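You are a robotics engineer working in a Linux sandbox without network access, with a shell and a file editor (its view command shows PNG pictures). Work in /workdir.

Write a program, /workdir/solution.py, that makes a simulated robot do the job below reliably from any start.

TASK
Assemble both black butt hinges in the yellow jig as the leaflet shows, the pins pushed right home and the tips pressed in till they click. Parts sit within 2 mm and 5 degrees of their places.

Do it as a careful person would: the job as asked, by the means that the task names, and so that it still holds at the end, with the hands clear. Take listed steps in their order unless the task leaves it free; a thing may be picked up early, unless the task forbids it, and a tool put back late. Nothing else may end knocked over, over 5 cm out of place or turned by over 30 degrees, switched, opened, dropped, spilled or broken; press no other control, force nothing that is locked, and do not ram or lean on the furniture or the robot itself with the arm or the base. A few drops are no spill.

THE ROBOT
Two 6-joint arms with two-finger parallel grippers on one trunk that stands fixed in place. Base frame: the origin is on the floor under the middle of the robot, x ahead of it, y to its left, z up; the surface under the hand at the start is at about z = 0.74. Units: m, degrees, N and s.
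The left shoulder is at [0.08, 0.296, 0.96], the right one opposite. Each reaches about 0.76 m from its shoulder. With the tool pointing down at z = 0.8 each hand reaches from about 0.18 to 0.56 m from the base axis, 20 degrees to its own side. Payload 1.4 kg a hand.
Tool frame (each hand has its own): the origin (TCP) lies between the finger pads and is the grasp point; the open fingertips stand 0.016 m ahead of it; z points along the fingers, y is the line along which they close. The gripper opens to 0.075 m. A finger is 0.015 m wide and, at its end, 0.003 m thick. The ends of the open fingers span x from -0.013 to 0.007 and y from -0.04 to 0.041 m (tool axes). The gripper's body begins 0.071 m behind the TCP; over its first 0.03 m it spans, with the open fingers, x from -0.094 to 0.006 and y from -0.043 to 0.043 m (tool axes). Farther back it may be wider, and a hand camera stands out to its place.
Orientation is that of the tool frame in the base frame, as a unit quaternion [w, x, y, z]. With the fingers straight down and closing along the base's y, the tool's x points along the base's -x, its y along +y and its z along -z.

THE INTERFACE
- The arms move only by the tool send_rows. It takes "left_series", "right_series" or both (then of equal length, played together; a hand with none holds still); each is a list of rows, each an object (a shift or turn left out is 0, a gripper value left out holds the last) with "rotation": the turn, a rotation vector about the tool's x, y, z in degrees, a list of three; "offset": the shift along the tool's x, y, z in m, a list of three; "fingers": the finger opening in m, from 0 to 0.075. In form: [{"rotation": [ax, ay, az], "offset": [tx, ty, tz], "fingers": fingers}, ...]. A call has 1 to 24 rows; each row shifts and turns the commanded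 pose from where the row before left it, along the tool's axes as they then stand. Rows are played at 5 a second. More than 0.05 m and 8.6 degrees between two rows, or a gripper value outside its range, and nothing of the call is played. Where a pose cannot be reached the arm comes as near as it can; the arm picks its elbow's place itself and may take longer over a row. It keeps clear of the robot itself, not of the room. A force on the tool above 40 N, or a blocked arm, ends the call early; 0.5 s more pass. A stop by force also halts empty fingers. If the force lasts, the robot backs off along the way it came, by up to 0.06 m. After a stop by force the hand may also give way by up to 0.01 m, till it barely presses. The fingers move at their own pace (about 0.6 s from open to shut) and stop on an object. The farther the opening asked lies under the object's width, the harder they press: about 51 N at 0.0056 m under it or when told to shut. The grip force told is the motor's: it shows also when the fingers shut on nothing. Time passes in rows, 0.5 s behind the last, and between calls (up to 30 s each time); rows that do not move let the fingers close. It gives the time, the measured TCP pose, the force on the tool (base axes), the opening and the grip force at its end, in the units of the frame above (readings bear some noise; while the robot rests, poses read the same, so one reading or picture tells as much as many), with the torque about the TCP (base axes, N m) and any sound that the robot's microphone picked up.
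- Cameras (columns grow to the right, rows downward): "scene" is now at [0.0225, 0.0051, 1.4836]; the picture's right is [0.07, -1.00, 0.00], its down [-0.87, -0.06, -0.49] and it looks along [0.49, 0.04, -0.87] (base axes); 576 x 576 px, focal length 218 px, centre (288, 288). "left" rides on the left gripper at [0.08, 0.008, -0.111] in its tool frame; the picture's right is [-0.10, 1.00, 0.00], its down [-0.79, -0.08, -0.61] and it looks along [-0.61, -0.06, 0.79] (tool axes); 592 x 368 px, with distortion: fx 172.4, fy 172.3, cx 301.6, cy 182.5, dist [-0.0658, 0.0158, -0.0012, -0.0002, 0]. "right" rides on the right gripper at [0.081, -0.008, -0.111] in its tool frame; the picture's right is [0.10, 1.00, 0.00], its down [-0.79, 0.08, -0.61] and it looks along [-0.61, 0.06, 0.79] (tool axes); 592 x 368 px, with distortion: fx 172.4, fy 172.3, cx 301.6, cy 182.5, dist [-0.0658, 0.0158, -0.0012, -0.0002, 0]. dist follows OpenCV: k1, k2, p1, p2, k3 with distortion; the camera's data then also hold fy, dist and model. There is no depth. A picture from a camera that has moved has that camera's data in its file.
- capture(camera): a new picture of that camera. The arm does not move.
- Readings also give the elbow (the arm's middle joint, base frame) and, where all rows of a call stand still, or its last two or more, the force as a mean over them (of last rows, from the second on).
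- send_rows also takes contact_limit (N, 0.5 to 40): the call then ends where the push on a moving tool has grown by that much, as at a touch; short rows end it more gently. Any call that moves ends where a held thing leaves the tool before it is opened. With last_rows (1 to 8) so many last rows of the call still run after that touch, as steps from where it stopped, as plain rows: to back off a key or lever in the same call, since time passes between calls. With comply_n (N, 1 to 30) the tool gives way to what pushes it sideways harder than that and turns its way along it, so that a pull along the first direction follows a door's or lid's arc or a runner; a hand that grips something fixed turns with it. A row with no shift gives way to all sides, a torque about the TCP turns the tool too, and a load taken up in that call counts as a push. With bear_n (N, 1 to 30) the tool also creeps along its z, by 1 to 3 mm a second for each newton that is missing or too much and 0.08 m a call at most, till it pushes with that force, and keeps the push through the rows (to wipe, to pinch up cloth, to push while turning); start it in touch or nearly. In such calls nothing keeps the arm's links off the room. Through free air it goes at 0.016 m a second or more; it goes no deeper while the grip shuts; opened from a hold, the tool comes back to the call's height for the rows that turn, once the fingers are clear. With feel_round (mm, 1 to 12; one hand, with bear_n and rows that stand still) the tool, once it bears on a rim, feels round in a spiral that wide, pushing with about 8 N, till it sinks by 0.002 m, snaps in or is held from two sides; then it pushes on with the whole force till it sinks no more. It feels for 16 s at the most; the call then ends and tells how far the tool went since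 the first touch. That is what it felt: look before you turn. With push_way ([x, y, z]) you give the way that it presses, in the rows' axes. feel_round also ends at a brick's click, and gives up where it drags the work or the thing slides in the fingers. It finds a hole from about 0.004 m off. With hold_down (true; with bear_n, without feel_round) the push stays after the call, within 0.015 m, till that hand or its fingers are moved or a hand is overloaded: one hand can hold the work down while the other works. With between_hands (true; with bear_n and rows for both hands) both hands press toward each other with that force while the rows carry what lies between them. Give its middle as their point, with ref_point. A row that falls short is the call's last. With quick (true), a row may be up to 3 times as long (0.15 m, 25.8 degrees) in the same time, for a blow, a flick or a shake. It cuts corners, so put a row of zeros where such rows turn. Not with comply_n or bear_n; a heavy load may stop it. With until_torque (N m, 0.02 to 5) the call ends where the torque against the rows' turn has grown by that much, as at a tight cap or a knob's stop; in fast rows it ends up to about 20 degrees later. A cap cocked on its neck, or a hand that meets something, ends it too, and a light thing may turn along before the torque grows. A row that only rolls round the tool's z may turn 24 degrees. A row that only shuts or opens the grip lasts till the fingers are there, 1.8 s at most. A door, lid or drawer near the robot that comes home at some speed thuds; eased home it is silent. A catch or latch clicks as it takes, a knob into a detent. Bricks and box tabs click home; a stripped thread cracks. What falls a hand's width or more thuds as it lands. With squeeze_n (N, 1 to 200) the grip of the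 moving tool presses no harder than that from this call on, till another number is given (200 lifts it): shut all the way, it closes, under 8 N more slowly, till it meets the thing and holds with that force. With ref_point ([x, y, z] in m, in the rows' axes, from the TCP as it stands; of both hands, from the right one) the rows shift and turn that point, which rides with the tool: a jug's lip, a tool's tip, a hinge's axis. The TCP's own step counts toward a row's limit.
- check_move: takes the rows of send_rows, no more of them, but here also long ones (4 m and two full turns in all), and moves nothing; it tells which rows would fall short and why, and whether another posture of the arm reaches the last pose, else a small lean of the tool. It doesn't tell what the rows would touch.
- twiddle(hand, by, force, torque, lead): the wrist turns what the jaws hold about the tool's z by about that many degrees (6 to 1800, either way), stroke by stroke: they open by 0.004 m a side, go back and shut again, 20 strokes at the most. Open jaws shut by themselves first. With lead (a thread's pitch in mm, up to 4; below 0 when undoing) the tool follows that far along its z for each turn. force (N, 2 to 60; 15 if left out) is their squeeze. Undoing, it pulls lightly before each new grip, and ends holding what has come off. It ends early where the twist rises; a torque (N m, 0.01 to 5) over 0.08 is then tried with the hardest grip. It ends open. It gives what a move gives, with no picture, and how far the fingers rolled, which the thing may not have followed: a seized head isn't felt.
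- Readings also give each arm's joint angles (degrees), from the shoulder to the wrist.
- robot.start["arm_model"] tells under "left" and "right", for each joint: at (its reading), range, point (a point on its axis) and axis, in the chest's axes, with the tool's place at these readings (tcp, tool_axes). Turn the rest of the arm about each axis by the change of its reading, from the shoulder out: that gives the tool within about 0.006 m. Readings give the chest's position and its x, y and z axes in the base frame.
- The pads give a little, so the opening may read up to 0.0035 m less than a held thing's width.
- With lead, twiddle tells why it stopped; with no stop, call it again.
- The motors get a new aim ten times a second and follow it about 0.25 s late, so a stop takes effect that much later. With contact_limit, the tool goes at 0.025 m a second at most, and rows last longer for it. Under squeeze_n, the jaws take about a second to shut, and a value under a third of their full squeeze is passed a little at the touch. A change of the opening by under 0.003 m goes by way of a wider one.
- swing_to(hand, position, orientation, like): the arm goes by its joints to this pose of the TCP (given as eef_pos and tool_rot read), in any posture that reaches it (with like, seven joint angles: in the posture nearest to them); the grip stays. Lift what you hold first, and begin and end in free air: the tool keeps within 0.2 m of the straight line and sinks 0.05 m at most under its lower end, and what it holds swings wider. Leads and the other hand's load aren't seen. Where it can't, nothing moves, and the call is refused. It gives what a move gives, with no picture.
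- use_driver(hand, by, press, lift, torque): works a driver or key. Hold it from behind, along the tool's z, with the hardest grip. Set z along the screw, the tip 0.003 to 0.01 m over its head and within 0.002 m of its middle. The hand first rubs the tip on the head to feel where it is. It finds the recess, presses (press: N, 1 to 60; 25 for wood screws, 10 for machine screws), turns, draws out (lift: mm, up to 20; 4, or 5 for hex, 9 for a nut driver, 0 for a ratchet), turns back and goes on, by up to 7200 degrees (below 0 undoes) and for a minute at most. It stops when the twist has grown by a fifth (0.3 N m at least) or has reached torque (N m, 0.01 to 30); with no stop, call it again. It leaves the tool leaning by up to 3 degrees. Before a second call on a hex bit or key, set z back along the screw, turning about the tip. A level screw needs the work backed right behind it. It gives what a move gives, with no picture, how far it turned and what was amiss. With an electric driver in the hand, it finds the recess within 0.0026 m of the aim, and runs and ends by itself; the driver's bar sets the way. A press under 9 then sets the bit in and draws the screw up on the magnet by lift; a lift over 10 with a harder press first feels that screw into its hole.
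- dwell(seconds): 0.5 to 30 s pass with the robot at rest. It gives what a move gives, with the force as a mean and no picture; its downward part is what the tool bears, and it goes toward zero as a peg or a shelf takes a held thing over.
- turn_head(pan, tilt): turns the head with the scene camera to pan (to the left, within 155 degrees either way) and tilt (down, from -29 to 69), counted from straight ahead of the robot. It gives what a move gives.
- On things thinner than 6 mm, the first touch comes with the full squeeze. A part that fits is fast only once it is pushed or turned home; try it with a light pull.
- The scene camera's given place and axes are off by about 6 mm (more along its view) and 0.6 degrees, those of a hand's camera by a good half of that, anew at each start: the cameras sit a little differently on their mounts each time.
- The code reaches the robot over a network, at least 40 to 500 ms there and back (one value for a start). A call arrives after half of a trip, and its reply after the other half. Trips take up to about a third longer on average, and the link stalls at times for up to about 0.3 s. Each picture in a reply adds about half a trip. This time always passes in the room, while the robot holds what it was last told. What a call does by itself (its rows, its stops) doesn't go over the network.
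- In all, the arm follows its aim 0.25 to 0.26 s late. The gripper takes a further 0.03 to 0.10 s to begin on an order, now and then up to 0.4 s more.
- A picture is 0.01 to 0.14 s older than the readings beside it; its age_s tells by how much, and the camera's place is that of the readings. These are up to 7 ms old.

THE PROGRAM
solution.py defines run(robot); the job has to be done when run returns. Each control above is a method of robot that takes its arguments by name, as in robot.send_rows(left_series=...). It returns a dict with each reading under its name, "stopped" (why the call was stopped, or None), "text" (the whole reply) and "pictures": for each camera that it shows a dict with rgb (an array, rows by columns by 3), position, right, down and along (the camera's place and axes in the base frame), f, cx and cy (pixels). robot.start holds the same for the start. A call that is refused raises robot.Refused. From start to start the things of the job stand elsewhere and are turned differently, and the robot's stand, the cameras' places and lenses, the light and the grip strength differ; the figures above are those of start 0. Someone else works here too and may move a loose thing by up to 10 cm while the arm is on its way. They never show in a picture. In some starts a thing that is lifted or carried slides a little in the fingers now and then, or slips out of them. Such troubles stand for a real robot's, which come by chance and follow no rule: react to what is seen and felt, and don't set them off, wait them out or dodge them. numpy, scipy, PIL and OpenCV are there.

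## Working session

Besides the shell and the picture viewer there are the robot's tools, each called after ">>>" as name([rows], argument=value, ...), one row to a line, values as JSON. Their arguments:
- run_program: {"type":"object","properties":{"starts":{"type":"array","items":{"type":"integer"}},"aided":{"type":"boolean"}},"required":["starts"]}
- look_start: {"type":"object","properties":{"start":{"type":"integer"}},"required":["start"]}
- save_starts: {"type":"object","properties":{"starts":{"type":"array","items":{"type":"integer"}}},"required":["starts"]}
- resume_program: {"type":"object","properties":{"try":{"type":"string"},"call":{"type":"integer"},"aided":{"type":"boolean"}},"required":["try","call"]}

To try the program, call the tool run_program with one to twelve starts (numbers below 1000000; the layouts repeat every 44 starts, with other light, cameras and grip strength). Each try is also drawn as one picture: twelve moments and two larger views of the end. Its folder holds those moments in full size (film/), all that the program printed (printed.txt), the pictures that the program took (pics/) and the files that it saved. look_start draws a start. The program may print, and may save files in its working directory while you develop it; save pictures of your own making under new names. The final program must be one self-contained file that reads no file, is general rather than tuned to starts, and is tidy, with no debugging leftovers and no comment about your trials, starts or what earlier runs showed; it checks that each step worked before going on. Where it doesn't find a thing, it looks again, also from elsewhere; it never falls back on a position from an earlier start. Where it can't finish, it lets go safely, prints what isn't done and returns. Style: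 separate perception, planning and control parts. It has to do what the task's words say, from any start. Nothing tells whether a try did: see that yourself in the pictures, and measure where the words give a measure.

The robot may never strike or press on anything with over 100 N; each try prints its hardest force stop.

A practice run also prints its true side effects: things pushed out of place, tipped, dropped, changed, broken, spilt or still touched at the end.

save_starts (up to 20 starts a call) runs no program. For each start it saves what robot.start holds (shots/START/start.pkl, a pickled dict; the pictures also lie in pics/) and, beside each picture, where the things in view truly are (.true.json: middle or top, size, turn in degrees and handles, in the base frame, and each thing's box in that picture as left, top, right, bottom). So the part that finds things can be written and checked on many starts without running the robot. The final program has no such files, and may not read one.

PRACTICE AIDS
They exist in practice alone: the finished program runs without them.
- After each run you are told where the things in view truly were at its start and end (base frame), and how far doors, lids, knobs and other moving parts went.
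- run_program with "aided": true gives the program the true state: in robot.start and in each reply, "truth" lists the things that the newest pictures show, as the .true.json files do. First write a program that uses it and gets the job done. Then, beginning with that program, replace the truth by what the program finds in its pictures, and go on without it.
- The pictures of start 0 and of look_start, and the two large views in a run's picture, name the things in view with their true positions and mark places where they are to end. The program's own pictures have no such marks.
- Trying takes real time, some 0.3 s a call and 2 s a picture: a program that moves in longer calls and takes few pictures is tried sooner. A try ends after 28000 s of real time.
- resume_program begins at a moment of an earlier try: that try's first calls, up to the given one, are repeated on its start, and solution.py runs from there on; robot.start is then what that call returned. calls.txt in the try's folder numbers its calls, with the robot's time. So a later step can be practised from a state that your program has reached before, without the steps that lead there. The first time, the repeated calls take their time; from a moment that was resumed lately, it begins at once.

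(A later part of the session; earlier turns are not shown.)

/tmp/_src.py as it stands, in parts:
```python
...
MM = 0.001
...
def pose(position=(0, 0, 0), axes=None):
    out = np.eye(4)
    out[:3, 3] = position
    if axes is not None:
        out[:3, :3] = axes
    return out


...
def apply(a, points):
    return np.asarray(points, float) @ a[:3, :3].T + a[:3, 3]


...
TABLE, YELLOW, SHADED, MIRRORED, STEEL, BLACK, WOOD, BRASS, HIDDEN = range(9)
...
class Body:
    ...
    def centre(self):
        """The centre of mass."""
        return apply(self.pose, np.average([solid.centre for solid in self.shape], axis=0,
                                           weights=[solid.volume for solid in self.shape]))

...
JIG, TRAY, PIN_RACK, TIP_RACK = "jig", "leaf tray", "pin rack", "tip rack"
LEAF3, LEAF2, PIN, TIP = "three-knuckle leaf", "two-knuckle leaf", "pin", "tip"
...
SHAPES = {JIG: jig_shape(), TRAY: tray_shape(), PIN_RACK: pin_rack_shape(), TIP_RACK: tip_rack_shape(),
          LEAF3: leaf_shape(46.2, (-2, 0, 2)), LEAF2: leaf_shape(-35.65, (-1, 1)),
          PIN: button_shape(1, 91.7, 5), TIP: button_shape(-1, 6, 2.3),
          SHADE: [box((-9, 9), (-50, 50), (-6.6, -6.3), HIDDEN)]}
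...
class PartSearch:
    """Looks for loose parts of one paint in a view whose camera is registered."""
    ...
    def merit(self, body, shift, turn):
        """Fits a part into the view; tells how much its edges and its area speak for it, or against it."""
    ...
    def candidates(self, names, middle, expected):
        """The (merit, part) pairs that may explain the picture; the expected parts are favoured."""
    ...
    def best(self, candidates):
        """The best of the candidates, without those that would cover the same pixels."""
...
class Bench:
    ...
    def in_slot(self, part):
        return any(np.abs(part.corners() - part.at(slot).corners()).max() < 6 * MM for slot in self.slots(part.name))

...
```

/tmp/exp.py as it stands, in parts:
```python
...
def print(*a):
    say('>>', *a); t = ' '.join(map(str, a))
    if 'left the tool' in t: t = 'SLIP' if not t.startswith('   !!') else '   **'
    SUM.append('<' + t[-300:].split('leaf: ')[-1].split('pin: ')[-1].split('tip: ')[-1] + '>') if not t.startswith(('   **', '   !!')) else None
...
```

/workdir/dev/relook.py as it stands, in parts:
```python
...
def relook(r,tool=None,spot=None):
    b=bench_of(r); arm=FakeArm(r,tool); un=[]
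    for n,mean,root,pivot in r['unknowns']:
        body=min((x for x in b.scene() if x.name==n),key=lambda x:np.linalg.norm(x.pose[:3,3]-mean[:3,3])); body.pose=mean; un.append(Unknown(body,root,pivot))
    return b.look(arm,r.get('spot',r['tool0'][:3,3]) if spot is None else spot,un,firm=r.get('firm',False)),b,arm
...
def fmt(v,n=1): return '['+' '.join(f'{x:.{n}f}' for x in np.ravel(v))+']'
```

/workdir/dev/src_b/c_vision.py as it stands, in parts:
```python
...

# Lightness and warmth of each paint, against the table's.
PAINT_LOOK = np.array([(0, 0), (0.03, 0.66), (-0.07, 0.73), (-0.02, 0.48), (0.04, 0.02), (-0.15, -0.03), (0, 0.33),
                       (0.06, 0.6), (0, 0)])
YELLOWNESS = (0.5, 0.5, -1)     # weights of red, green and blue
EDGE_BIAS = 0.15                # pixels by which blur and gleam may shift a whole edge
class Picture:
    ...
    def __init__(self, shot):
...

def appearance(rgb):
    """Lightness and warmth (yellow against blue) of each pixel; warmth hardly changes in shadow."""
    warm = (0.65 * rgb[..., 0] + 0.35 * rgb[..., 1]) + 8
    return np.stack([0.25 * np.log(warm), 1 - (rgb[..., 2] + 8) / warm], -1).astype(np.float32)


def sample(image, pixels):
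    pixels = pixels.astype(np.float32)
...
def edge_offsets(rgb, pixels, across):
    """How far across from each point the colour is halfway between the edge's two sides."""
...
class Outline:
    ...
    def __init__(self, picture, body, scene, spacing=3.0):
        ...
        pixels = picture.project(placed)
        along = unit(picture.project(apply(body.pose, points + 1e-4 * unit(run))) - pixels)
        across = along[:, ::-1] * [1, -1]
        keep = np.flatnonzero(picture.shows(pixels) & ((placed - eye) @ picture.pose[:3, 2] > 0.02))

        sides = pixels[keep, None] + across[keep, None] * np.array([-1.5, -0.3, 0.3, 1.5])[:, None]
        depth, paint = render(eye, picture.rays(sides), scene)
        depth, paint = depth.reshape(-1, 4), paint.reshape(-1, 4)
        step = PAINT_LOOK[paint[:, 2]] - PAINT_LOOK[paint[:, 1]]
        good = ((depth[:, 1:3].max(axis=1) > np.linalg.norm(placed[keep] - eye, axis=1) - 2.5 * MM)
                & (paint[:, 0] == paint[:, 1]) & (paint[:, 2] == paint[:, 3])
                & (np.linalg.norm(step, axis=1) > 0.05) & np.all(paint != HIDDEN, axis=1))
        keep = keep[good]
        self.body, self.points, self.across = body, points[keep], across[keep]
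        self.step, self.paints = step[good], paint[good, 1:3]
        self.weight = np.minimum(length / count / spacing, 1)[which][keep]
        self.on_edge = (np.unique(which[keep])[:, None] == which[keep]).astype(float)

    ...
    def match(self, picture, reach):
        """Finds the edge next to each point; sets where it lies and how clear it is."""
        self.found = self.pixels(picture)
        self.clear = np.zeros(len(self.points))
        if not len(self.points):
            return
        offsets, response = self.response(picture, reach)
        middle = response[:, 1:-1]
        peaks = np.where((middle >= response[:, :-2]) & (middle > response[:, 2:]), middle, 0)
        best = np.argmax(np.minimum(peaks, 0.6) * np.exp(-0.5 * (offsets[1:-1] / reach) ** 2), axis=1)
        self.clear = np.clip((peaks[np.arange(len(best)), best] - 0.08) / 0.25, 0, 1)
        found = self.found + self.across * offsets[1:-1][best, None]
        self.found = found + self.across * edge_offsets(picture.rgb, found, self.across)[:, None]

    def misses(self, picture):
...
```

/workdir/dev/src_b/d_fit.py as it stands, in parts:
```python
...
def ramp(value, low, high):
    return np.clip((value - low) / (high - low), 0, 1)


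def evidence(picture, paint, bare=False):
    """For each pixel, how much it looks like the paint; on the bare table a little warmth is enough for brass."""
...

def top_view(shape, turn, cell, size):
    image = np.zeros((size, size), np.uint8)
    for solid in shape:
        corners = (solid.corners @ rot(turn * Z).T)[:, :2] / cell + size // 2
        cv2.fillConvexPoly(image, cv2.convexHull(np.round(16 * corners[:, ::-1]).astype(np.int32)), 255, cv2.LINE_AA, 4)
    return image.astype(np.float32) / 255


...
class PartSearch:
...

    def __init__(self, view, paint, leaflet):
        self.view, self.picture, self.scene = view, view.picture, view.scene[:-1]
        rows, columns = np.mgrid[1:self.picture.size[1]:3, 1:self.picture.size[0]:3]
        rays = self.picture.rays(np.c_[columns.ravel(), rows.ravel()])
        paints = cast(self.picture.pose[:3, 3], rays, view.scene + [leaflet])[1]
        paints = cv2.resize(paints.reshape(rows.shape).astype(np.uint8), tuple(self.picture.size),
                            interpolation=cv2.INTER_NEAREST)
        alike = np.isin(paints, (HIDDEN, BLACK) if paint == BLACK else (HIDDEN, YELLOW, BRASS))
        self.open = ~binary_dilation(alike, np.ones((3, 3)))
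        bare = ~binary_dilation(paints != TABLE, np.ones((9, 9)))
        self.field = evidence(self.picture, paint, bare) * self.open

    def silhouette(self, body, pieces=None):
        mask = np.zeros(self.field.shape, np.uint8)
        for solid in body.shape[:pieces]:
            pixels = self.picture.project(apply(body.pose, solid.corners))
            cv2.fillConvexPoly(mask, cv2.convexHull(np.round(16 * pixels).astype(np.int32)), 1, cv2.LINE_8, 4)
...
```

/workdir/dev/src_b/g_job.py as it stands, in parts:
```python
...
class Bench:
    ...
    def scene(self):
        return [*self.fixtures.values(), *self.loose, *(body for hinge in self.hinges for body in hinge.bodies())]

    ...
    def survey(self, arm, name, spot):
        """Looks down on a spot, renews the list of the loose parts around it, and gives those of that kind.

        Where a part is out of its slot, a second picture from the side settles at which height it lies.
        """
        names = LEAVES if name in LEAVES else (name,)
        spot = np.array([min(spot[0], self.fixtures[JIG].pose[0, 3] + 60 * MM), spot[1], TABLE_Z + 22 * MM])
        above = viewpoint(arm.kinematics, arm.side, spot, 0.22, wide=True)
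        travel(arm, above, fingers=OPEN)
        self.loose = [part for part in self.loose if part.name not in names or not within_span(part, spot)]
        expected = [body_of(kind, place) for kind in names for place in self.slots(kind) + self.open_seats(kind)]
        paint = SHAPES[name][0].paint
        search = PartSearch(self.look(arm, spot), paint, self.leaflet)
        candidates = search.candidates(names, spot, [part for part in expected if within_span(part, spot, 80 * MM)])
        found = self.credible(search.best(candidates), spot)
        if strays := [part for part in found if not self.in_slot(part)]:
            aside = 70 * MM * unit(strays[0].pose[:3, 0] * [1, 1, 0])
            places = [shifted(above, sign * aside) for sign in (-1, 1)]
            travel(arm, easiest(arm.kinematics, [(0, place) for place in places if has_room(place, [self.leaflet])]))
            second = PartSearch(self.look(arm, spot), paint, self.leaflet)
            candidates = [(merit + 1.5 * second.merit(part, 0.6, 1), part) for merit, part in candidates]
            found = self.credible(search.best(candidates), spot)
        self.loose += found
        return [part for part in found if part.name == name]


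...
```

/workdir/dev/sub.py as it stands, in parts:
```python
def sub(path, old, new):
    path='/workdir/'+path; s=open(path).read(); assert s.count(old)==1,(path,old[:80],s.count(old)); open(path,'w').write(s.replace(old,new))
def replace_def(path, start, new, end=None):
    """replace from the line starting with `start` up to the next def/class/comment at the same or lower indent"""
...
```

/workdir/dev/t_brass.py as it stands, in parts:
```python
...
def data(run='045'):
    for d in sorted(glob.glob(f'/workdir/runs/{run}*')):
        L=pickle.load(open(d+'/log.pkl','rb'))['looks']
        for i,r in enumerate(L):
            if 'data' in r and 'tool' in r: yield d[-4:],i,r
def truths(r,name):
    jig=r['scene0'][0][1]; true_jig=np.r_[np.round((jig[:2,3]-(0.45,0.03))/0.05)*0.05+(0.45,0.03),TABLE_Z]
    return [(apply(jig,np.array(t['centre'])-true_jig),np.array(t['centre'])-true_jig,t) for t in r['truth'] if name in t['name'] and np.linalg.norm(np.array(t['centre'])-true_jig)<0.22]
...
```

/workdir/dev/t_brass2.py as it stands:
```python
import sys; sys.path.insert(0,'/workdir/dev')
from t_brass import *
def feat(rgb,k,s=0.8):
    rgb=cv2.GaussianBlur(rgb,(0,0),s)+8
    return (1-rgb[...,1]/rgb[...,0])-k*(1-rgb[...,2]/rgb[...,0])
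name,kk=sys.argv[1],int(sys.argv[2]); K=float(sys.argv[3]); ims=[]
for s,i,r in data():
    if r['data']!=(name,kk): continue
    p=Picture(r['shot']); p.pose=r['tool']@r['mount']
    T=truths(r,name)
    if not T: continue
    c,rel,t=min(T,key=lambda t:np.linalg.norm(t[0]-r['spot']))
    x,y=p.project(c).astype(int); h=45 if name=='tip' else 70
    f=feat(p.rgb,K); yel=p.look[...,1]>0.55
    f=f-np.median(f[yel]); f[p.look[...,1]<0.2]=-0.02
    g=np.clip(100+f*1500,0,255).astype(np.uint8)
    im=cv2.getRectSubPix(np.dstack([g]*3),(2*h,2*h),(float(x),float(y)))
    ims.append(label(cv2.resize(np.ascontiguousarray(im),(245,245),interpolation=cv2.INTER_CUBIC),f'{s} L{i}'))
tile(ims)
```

View /tmp/b.png

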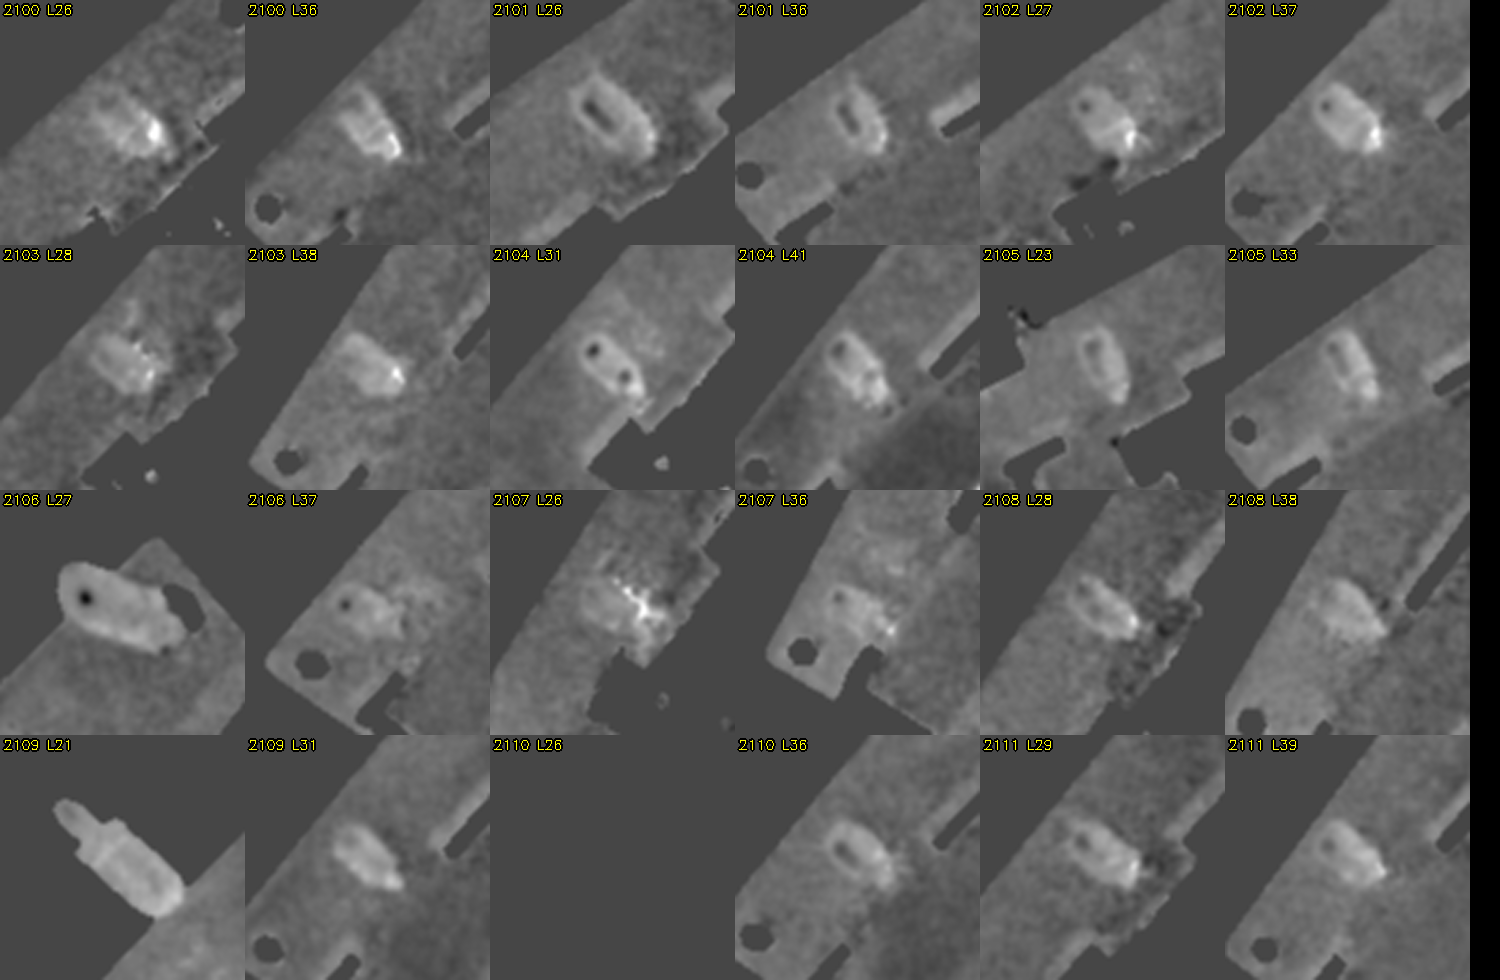

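View /tmp/c.png

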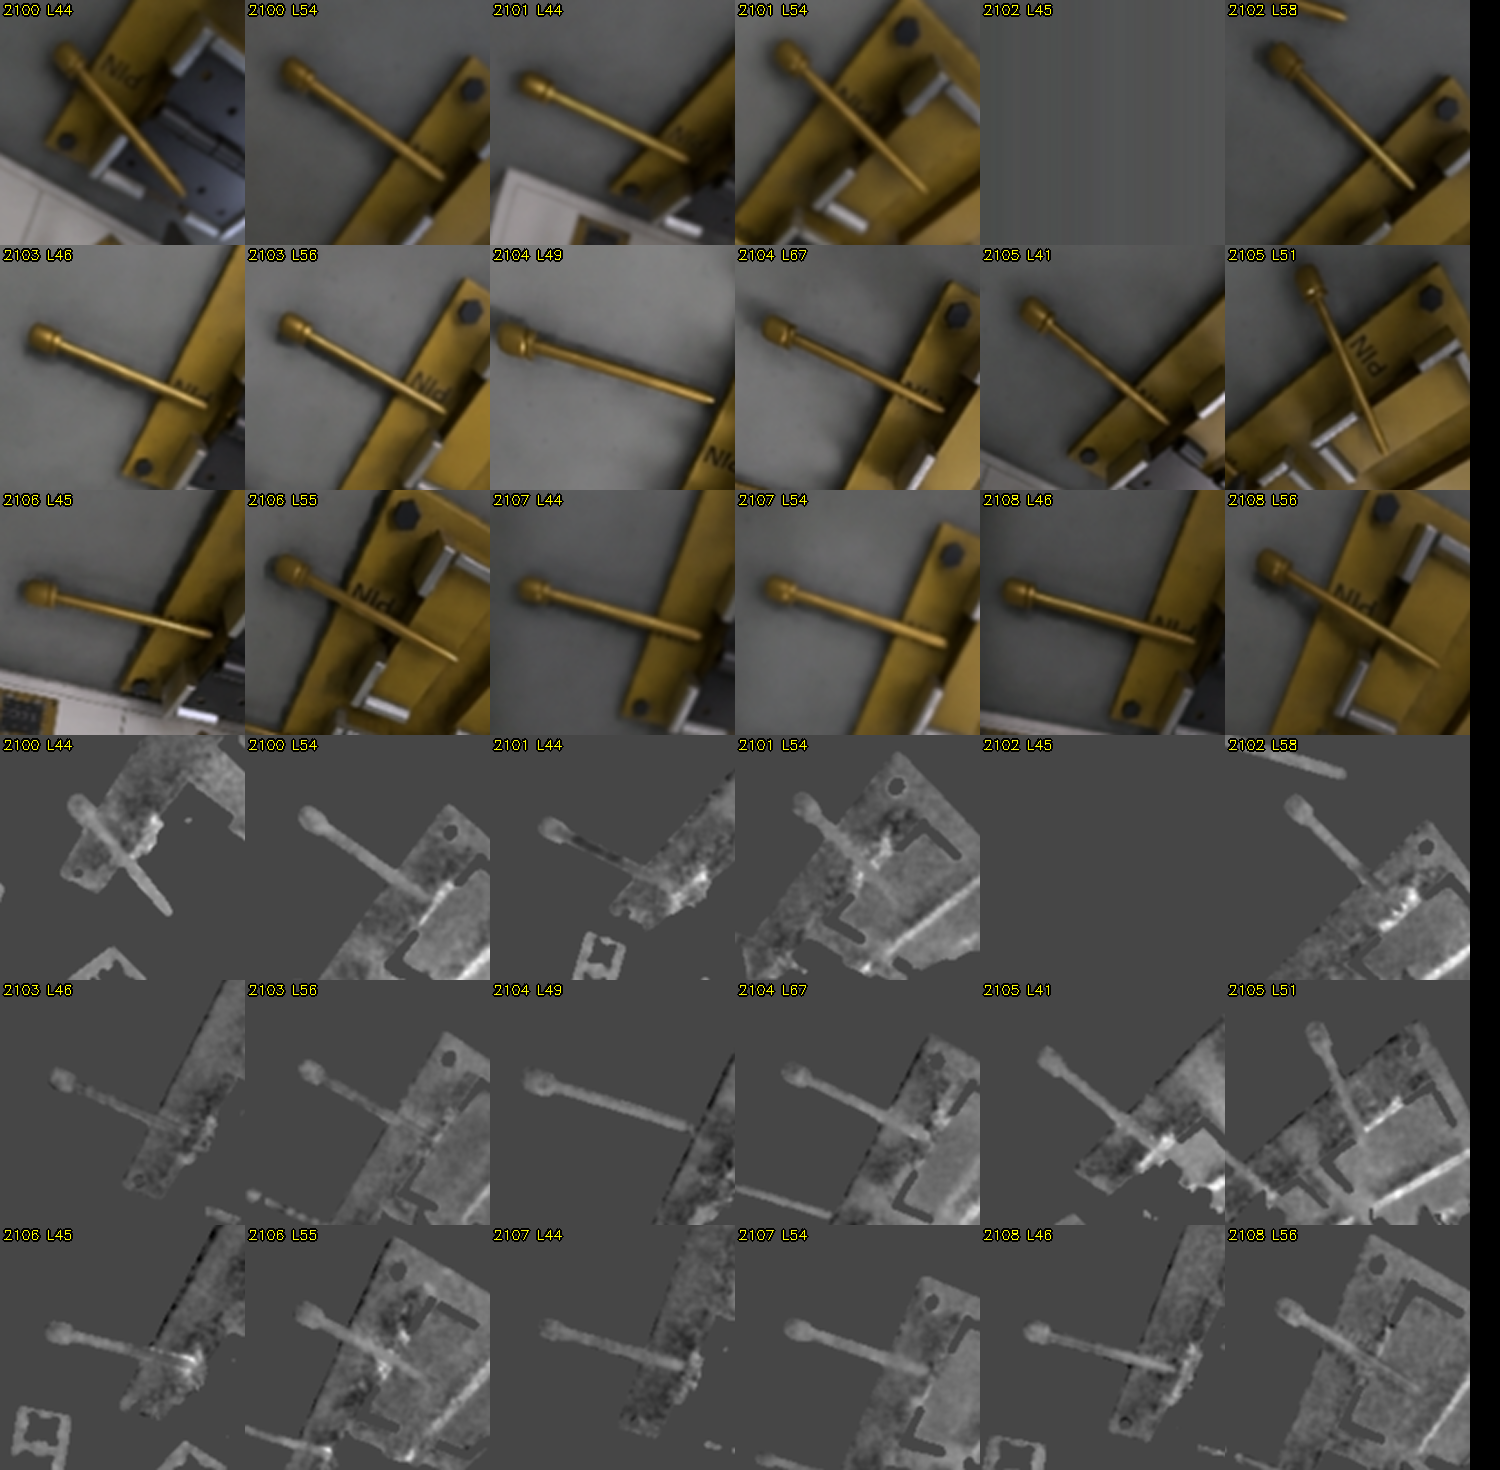

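```bash
cd /workdir; cat > dev/t_brass3.py <<'E'
# emulates the survey on the gathered pictures
import sys; sys.path.insert(0,'/workdir/dev')
from t_brass import *
import inspect as I
name=sys.argv[1]; k1,k2=int(sys.argv[2]),int(sys.argv[3]); part_=sys.argv[4] if len(sys.argv)>4 else None
D=list(data()); ims=[]; good=n=0
def search_of(r):
    r=dict(r); r['scene0']=[b for b in r['scene0'] if b[0]!=name]
    v,b,_=relook(r)
    arg=name if 'name' in I.signature(PartSearch).parameters else BRASS
    return PartSearch(v,arg,b.leaflet),b
for j,(s,i,r) in enumerate(D):
    if r['data']!=(name,0): continue
    if part_ and (int(s)%2)!=int(part_): continue
    T=truths(r,name)
    if not T: continue
    c,rel,t=min(T,key=lambda t:np.linalg.norm(t[0]-r['spot']))
    if np.linalg.norm(c-r['spot'])>0.07: continue
    t0=time.time()
    S,b=search_of(D[j+k1][2]); cand=S.candidates((name,),r['spot'],[])
    first=S.best(cand)
    S2,_=search_of(D[j+k2][2])
    cand=[(m+1.5*S2.merit(p,0.6,1),p) for m,p in cand]
    found=S.best(cand); own=np.array({PIN:(0,38,0),TIP:(0,5,0)}[name])*MM
    out=[]; hit=False
    for p in found:
        mid=apply(p.pose,own); m=[m for m,q in cand if q is p][0]
        allT=truths(D[j+k1][2],name)+T
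        d=min((mid-x[0] for x in allT),key=np.linalg.norm)
        if b.in_slot(p): continue
        yaw=np.degrees(np.arctan2(-p.pose[0,1],p.pose[1,1]))
        rival=max([m2 for m2,q in cand if np.linalg.norm(q.centre()-p.centre())<0.012 and q.pose[:3,1]@p.pose[:3,1]<0]+[0])
        if np.linalg.norm(d)>0.008: out.append(f'FALSE m{m:.0f}@{fmt((mid-b.fixtures[JIG].pose[:3,3])*1000,0)}')
        else:
            out.append(f'm{m:.0f}/{rival:.0f} err{fmt(d*1000)} yaw{yaw:.0f}')
            hit|=np.linalg.norm(mid-c)<0.008 and abs(yaw)<70
    n+=1; good+=hit
    print(s,i,fmt(rel*1000,0),'OK ' if hit else '-- ',f'first{len(first)}',' | '.join(out),f'{time.time()-t0:.0f}s',flush=True)
print(good,n)
E
(python3 dev/t_brass3.py pin 0 1 0 > /tmp/p0.txt & python3 dev/t_brass3.py pin 0 1 1 > /tmp/p1.txt; wait); cat /tmp/p0.txt /tmp/p1.txt; grep -n "paints\b" src/*.py | head
```

```text
2100 44 [72 -58 27] OK  first1 m73/0 err[0.3 0.6 -0.8] yaw-11 8s
2100 54 [-64 -111 9] OK  first2 m103/0 err[0.1 0.2 0.1] yaw0 | m45/0 err[-0.3 0.6 -0.1] yaw-11 8s
2102 58 [-66 -109 10] OK  first2 m137/0 err[-0.7 -0.7 0.1] yaw28 | m104/0 err[-0.0 0.4 -1.0] yaw0 7s
2104 49 [32 -144 5] OK  first1 m116/0 err[0.8 -1.1 -0.2] yaw2 6s
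2104 67 [-65 -110 10] OK  first2 m105/0 err[0.8 -0.5 -1.2] yaw-1 | m35/0 err[0.6 -0.8 -0.2] yaw2 9s
2106 45 [56 -108 10] OK  first2 m89/0 err[1.1 -1.0 -1.2] yaw2 11s
2106 55 [-63 -72 21] OK  first2 m98/0 err[0.8 -0.1 -1.0] yaw2 | m46/0 err[0.7 -0.7 -1.0] yaw3 8s
2108 46 [57 -111 9] OK  first2 m105/0 err[0.6 -0.2 0.1] yaw-0 | FALSE m16@[29 -331 25] 7s
2108 56 [-61 -72 21] OK  first2 m87/0 err[0.1 0.2 -1.0] yaw-4 | m28/0 err[0.9 0.2 -0.0] yaw-1 6s
2110 44 [71 -106 10] OK  first2 m68/0 err[1.7 0.3 -0.8] yaw4 | FALSE m3@[27 -337 24] 8s
2110 54 [-61 -76 20] OK  first2 m89/0 err[0.6 0.9 -1.0] yaw-2 | m17/0 err[1.9 1.1 -0.7] yaw4 4s
11 11
2101 44 [66 -116 9] OK  first1 m92/0 err[0.7 -0.1 -0.1] yaw-1 6s
2101 54 [-64 -67 22] OK  first2 m92/0 err[0.9 -0.1 -1.4] yaw-2 | m59/0 err[0.6 -0.4 -0.2] yaw-1 7s
2103 46 [57 -114 9] OK  first1 m96/0 err[0.8 0.0 0.1] yaw-1 6s
2103 56 [-58 -109 10] OK  first1 m89/0 err[-0.0 0.1 -0.8] yaw-2 6s
2105 41 [55 -108 10] OK  first1 m106/0 err[1.5 -0.3 -1.4] yaw-1 5s
2105 51 [-54 -75 20] OK  first2 m89/0 err[0.9 -0.4 -0.2] yaw-13 | m85/0 err[1.7 0.0 -0.8] yaw-1 11s
2107 44 [52 -112 9] OK  first2 m93/0 err[-0.6 -0.3 0.4] yaw0 | FALSE m44@[28 -326 25] 9s
2107 54 [-65 -111 9] OK  first2 m66/0 err[0.0 1.1 -0.0] yaw1 | m40/0 err[0.8 0.9 -0.1] yaw-2 9s
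2109 43 [-68 -110 10] OK  first2 m102/0 err[0.8 -0.5 -0.9] yaw2 | FALSE m9@[29 -333 26] 8s
2111 47 [70 -61 26] OK  first1 m82/0 err[1.3 0.6 -1.0] yaw-15 5s
2111 57 [-51 -69 21] OK  first2 m79/0 err[0.5 0.2 -0.2] yaw-11 | FALSE m6@[92 -19 30] 6s
11 11
src/c_vision.py:137:        self.step, self.paints = step[good], paint[good, 1:3]
src/d_fit.py:350:        paints = cast(self.picture.pose[:3, 3], rays, view.scene + [leaflet])[1]
src/d_fit.py:351:        paints = cv2.resize(paints.reshape(rows.shape).astype(np.uint8), tuple(self.picture.size),
src/d_fit.py:353:        alike = np.isin(paints, (HIDDEN, BLACK) if paint == BLACK else (HIDDEN, YELLOW, BRASS))
src/d_fit.py:355:        bare = ~binary_dilation(paints != TABLE, np.ones((9, 9)))
```

```bash
cd /workdir; grep -n "\.look\b\|appearance(" src/*.py | grep -v "bench.look\|self.look(arm"; python3 - <<'E'
import sys; sys.path.insert(0,'dev')
from sub import *
sub('src/c_vision.py','''# Lightness and warmth of each paint, against the table's.
PAINT_LOOK = np.array([(0, 0), (0.03, 0.66), (-0.07, 0.73), (-0.02, 0.48), (0.04, 0.02), (-0.15, -0.03), (0, 0.33),
                       (0.06, 0.6), (0, 0)])
''','''# Lightness and warmth of each paint, against the table's; redness serves only to tell brass from yellow.
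PAINT_LOOK = np.array([(0, 0, np.nan), (0.03, 0.66, 0), (-0.07, 0.73, 0), (-0.02, 0.48, np.nan), (0.04, 0.02, np.nan),
                       (-0.15, -0.03, np.nan), (0, 0.33, np.nan), (0.06, 0.6, 0.25), (0, 0, np.nan)])
''')
replace_def('src/c_vision.py','def appearance','''def appearance(rgb):
    """Lightness, warmth (yellow against blue) and redness of each pixel; the last two hardly change in shadow."""
    red, green, blue = np.moveaxis(rgb + 8, -1, 0)
    warm = 0.65 * red + 0.35 * green
    redness = 8 * (0.72 - (green - 0.28 * blue) / red)
    return np.stack([0.25 * np.log(warm), 1 - blue / warm, redness], -1).astype(np.float32)
''')
sub('src/c_vision.py','step = PAINT_LOOK[paint[:, 2]] - PAINT_LOOK[paint[:, 1]]','step = np.nan_to_num(PAINT_LOOK[paint[:, 2]] - PAINT_LOOK[paint[:, 1]])')
sub('src/c_vision.py','''        self.body, self.points, self.across = body, points[keep], across[keep]
        self.step, self.paints = step[good], paint[good, 1:3]
''','''        self.body, self.points, self.across, self.step = body, points[keep], across[keep], step[good]
''')
sub('src/c_vision.py','''        self.found = found + self.across * edge_offsets(picture.rgb, found, self.across)[:, None]
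''','''        finer = np.where(self.step[:, 2], 0, edge_offsets(picture.rgb, found, self.across))
        self.found = found + self.across * finer[:, None]
''')
sub('src/d_fit.py','''    def __init__(self, view, paint, leaflet):
        self.view, self.picture, self.scene = view, view.picture, view.scene[:-1]
''','''    def __init__(self, view, name, leaflet):
        self.view, self.picture, self.scene = view, view.picture, view.scene[:-1]
        paint = SHAPES[name][0].paint
''')
sub('src/d_fit.py','''        self.field = evidence(self.picture, paint, bare) * self.open
''','''        self.field = evidence(self.picture, paint, bare) * self.open
        if name == TIP:     # small enough to lie wholly on the jig
            plate = ~binary_dilation(paints != YELLOW, np.ones((3, 3)))
            self.field[plate] = brass_on_yellow(self.picture, plate)[plate]
            self.open |= plate
''')
sub('src/d_fit.py','''def top_view(''','''def brass_on_yellow(picture, plate):
    """For each pixel, how much redder or brighter it is than the yellow plate around it."""
    look = cv2.GaussianBlur(picture.look, (0, 0), 0.7)
    around = cv2.blur(look * plate[..., None], (41, 41)) / (cv2.blur(1.0 * plate, (41, 41))[..., None] + 1e-6)
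    light, _, redness = np.moveaxis(look - around, -1, 0)
    return np.maximum(ramp(redness, 0.04, 0.18), ramp(light, 0.06, 0.12))


def top_view(''')
sub('src/g_job.py','''        paint = SHAPES[name][0].paint
        search = PartSearch(self.look(arm, spot), paint, self.leaflet)''','''        search = PartSearch(self.look(arm, spot), name, self.leaflet)''')
sub('src/g_job.py','second = PartSearch(self.look(arm, spot), paint, self.leaflet)','second = PartSearch(self.look(arm, spot), name, self.leaflet)')
E
(python3 dev/t_brass3.py tip 0 1 0 > /tmp/p0.txt 2>&1 & python3 dev/t_brass3.py tip 0 1 1 > /tmp/p1.txt 2>&1; wait); cat /tmp/p0.txt /tmp/p1.txt
```

```text
src/c_vision.py:25:        self.look = appearance(cv2.GaussianBlur(self.rgb, (0, 0), 0.6))
src/c_vision.py:65:def appearance(rgb):
src/c_vision.py:147:        look = profiles(picture.look, self.pixels(picture), self.across, offsets)
src/d_fit.py:166:    return np.median(appearance(colours_along(picture, points, Y))[..., 1].mean(axis=1)) > 0.09
src/d_fit.py:189:    warm = np.convolve(appearance(colours)[:, 1] > 0.3, np.ones(20), "valid")[10:] == 20
src/d_fit.py:255:    light, warmth = picture.look[..., 0], picture.look[..., 1]
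2100 24 [59 71 15] --  first1 m11/4 err[-4.2 0.1 -0.6] yaw-165 6s
2100 34 [-63 73 15] OK  first2 m22/12 err[-0.5 -2.5 -0.6] yaw1 | m3/0 err[-3.8 -0.2 -0.6] yaw175 6s
2102 25 [39 69 15] OK  first2 m22/11 err[0.4 -0.5 -0.6] yaw-2 7s
2102 35 [-64 71 15] OK  first2 m23/15 err[-0.1 -0.4 -0.6] yaw2 | m5/0 err[-0.4 1.8 -0.6] yaw-155 6s
2104 29 [41 68 15] OK  first2 m14/10 err[0.3 0.1 -0.6] yaw-2 | FALSE m5@[-83 2 14] 6s
2104 39 [-58 71 15] --  first4 m17/17 err[-1.3 0.9 -0.6] yaw-167 | FALSE m9@[-82 4 14] | m7/7 err[0.3 1.2 -0.6] yaw-151 | FALSE m6@[-50 4 14] 5s
2106 25 [95 82 15] OK  first1 m21/12 err[1.1 -0.9 -0.3] yaw33 4s
2106 35 [-81 73 15] OK  first1 m14/8 err[0.5 -0.8 -0.6] yaw1 3s
2108 26 [55 71 15] --  first1 m22/14 err[0.6 1.9 -0.6] yaw-173 9s
2108 36 [-57 67 15] --  first2 m18/17 err[-0.4 2.9 -0.6] yaw167 | m10/8 err[-0.7 0.3 -0.6] yaw-164 7s
2110 34 [-64 67 15] OK  first2 m23/20 err[-0.1 0.2 -0.6] yaw-1 | m15/13 err[-1.7 0.6 -0.6] yaw-90 6s
7 11
2101 24 [53 67 15] OK  first2 m19/13 err[1.7 -0.0 -0.6] yaw11 7s
2101 34 [-66 69 15] OK  first1 m20/15 err[0.6 -0.8 -0.6] yaw4 6s
2103 26 [45 69 15] OK  first2 m23/21 err[0.9 -0.2 -0.6] yaw14 7s
2103 36 [-64 72 15] OK  first2 m23/10 err[-0.7 -1.4 -0.6] yaw5 | m18/11 err[0.4 -1.0 -0.6] yaw4 6s
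2105 21 [54 67 15] OK  first1 m13/5 err[0.4 -0.7 -0.6] yaw-0 5s
2105 31 [-64 72 15] OK  first2 m18/10 err[-0.2 -0.9 -0.6] yaw-2 | m1/1 err[-0.0 -1.1 -0.6] yaw17 | FALSE m1@[47 168 14] 5s
2107 24 [42 66 15] OK  first2 m12/8 err[2.3 0.5 -0.6] yaw23 4s
2107 34 [-84 65 14] OK  first2 m22/15 err[0.8 -0.0 0.4] yaw9 | m11/2 err[0.9 4.0 -0.6] yaw178 4s
2109 19 [64 98 7] --  first1 m41/16 err[0.0 -0.4 -0.6] yaw179 7s
2109 29 [-62 69 15] OK  first2 m25/16 err[-0.2 -1.2 -0.6] yaw-1 | m4/0 err[1.0 0.6 -0.6] yaw176 7s
2111 27 [56 68 15] OK  first1 m20/18 err[0.6 -0.1 -0.6] yaw6 7s
2111 37 [-65 72 15] OK  first2 m25/13 err[0.1 -0.7 -0.6] yaw-1 | m8/5 err[-0.1 0.3 -0.6] yaw-0 6s
11 12
```

```bash
cd /workdir; for k in "3 2" "2 3"; do (python3 dev/t_brass3.py tip $k 0 > /tmp/p0.txt 2>&1 & python3 dev/t_brass3.py tip $k 1 > /tmp/p1.txt 2>&1; wait); echo "== $k"; cat /tmp/p0.txt /tmp/p1.txt; done
```

```text
== 3 2
2100 24 [59 71 15] --  first1 m24/16 err[-1.2 -1.5 -0.6] yaw-149 6s
2100 34 [-63 73 15] OK  first1 m24/22 err[-0.1 -2.2 -0.6] yaw-3 6s
2102 25 [39 69 15] OK  first1 m19/14 err[0.4 -0.7 -0.6] yaw3 7s
2102 35 [-64 71 15] OK  first1 m34/19 err[0.6 0.1 -0.6] yaw7 6s
2104 29 [41 68 15] OK  first1 m25/17 err[0.3 0.4 -0.6] yaw0 7s
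2104 39 [-58 71 15] OK  first4 m32/20 err[-0.2 0.1 -0.6] yaw1 | m2/2 err[-0.8 2.7 -0.6] yaw-62 8s
2106 25 [95 82 15] OK  first2 m34/7 err[1.0 -0.2 -0.6] yaw35 6s
2106 35 [-81 73 15] OK  first1 m15/2 err[-0.0 -0.1 -0.6] yaw-0 6s
2108 26 [55 71 15] --  first1 m22/19 err[-0.4 0.3 -0.6] yaw-161 6s
2108 36 [-57 67 15] OK  first2 m17/9 err[0.4 -0.7 -0.6] yaw-5 | m8/7 err[-1.8 -1.1 -0.6] yaw-144 4s
2110 34 [-64 67 15] OK  first2 m18/13 err[0.2 -0.2 -0.6] yaw-3 | m10/10 err[-1.6 0.4 -0.6] yaw-90 4s
9 11
2101 24 [53 67 15] OK  first1 m23/10 err[0.8 0.4 -0.6] yaw-1 6s
2101 34 [-66 69 15] OK  first1 m20/19 err[0.4 -0.3 -0.6] yaw1 6s
2103 26 [45 69 15] --  first1 m24/21 err[0.3 1.5 -0.6] yaw-175 6s
2103 36 [-64 72 15] OK  first2 m27/15 err[0.3 -0.9 -0.6] yaw-1 | m8/6 err[2.2 0.3 -0.6] yaw27 6s
2105 21 [54 67 15] OK  first1 m27/13 err[0.7 0.8 -0.6] yaw1 5s
2105 31 [-64 72 15] OK  first1 m18/8 err[0.6 0.4 -0.6] yaw1 6s
2107 24 [42 66 15] OK  first2 m10/3 err[0.2 0.8 -0.6] yaw-3 | FALSE m6@[-6 -30 18] 7s
2107 34 [-84 65 14] OK  first2 m16/12 err[0.5 1.1 0.4] yaw4 | m5/4 err[1.1 0.8 -0.6] yaw1 5s
2109 19 [64 98 7] --  first1 m80/27 err[-0.1 0.3 -0.6] yaw179 6s
2109 29 [-62 69 15] OK  first2 m30/13 err[0.1 -1.2 -0.6] yaw-0 | m1/1 err[0.8 0.2 -0.6] yaw-45 6s
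2111 27 [56 68 15] --  first2 m24/23 err[-0.4 0.2 -0.6] yaw-156 | FALSE m4@[-24 -35 30] 4s
2111 37 [-65 72 15] OK  first2 m26/17 err[0.8 -0.0 -0.6] yaw-0 | m7/6 err[0.4 -0.0 -0.6] yaw5 5s
9 12
== 2 3
2100 24 [59 71 15] OK  first3 m16/15 err[1.0 -5.3 -0.6] yaw18 | FALSE m2@[-66 8 14] 9s
2100 34 [-63 73 15] OK  first4 m22/9 err[-0.7 -1.9 -0.6] yaw-1 7s
2102 25 [39 69 15] OK  first3 m17/8 err[0.7 -0.2 -0.6] yaw10 6s
2102 35 [-64 71 15] OK  first2 m30/20 err[0.4 0.0 -0.6] yaw8 7s
2104 29 [41 68 15] OK  first1 m24/14 err[0.6 0.1 -0.6] yaw-1 7s
2104 39 [-58 71 15] OK  first4 m33/12 err[-0.1 0.2 -0.6] yaw0 9s
2106 25 [95 82 15] OK  first1 m33/7 err[1.1 -0.4 -0.6] yaw35 6s
2106 35 [-81 73 15] OK  first1 m9/8 err[2.0 0.4 -0.6] yaw18 4s
2108 26 [55 71 15] --  first1 m23/17 err[-0.1 0.5 -0.6] yaw-160 6s
2108 36 [-57 67 15] --  first2 m15/11 err[1.2 -0.0 -0.6] yaw159 7s
2110 34 [-64 67 15] OK  first1 m16/14 err[1.0 -0.4 -0.6] yaw5 6s
9 11
2101 24 [53 67 15] OK  first2 m24/11 err[1.2 0.1 -0.6] yaw2 9s
2101 34 [-66 69 15] OK  first2 m27/13 err[0.5 -0.4 -0.6] yaw3 | m17/6 err[1.0 -1.3 -0.6] yaw0 6s
2103 26 [45 69 15] OK  first2 m16/12 err[0.7 0.3 -0.6] yaw13 6s
2103 36 [-64 72 15] OK  first1 m29/17 err[-0.0 -0.7 -0.6] yaw-0 6s
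2105 21 [54 67 15] OK  first1 m28/18 err[0.7 0.3 -0.6] yaw4 7s
2105 31 [-64 72 15] OK  first2 m18/16 err[0.5 0.5 -0.6] yaw2 | m14/7 err[0.6 -1.0 -0.6] yaw1 9s
2107 24 [42 66 15] --  first2 m10/5 err[2.7 3.4 -0.6] yaw172 7s
2107 34 [-84 65 14] OK  first2 m11/8 err[0.6 -0.2 0.4] yaw3 5s
2109 19 [64 98 7] --  first1 m77/25 err[-0.1 0.2 -0.6] yaw179 6s
2109 29 [-62 69 15] OK  first1 m27/14 err[0.1 -1.1 -0.6] yaw0 6s
2111 27 [56 68 15] --  first4 m23/21 err[-0.7 0.3 -0.6] yaw-155 | FALSE m5@[-9 -36 14] | FALSE m4@[-22 -35 33] | FALSE m2@[-9 35 14] 7s
2111 37 [-65 72 15] OK  first1 m34/13 err[0.7 -0.4 -0.6] yaw-1 5s
9 12
```

```bash
cd /workdir; python3 dev/t_brass.py tip 3; cp /tmp/a.png /tmp/c.png; python3 dev/t_brass2.py tip 3 0.28;  python3 -c "
import cv2,numpy as np
a,c=cv2.imread('/tmp/a.png'),cv2.imread('/tmp/c.png'); cv2.imwrite('/tmp/c.png',np.vstack([c[:735],a[:735]]))"
```

```text
{'name': 'button tip', 'centre': [0.509, 0.051, 0.755], 'size': [0.013, 0.013, 0.023], 'yaw': 2.0, 'tilt': 90, 'foot_top_z': [0.746, 0.763]}
```

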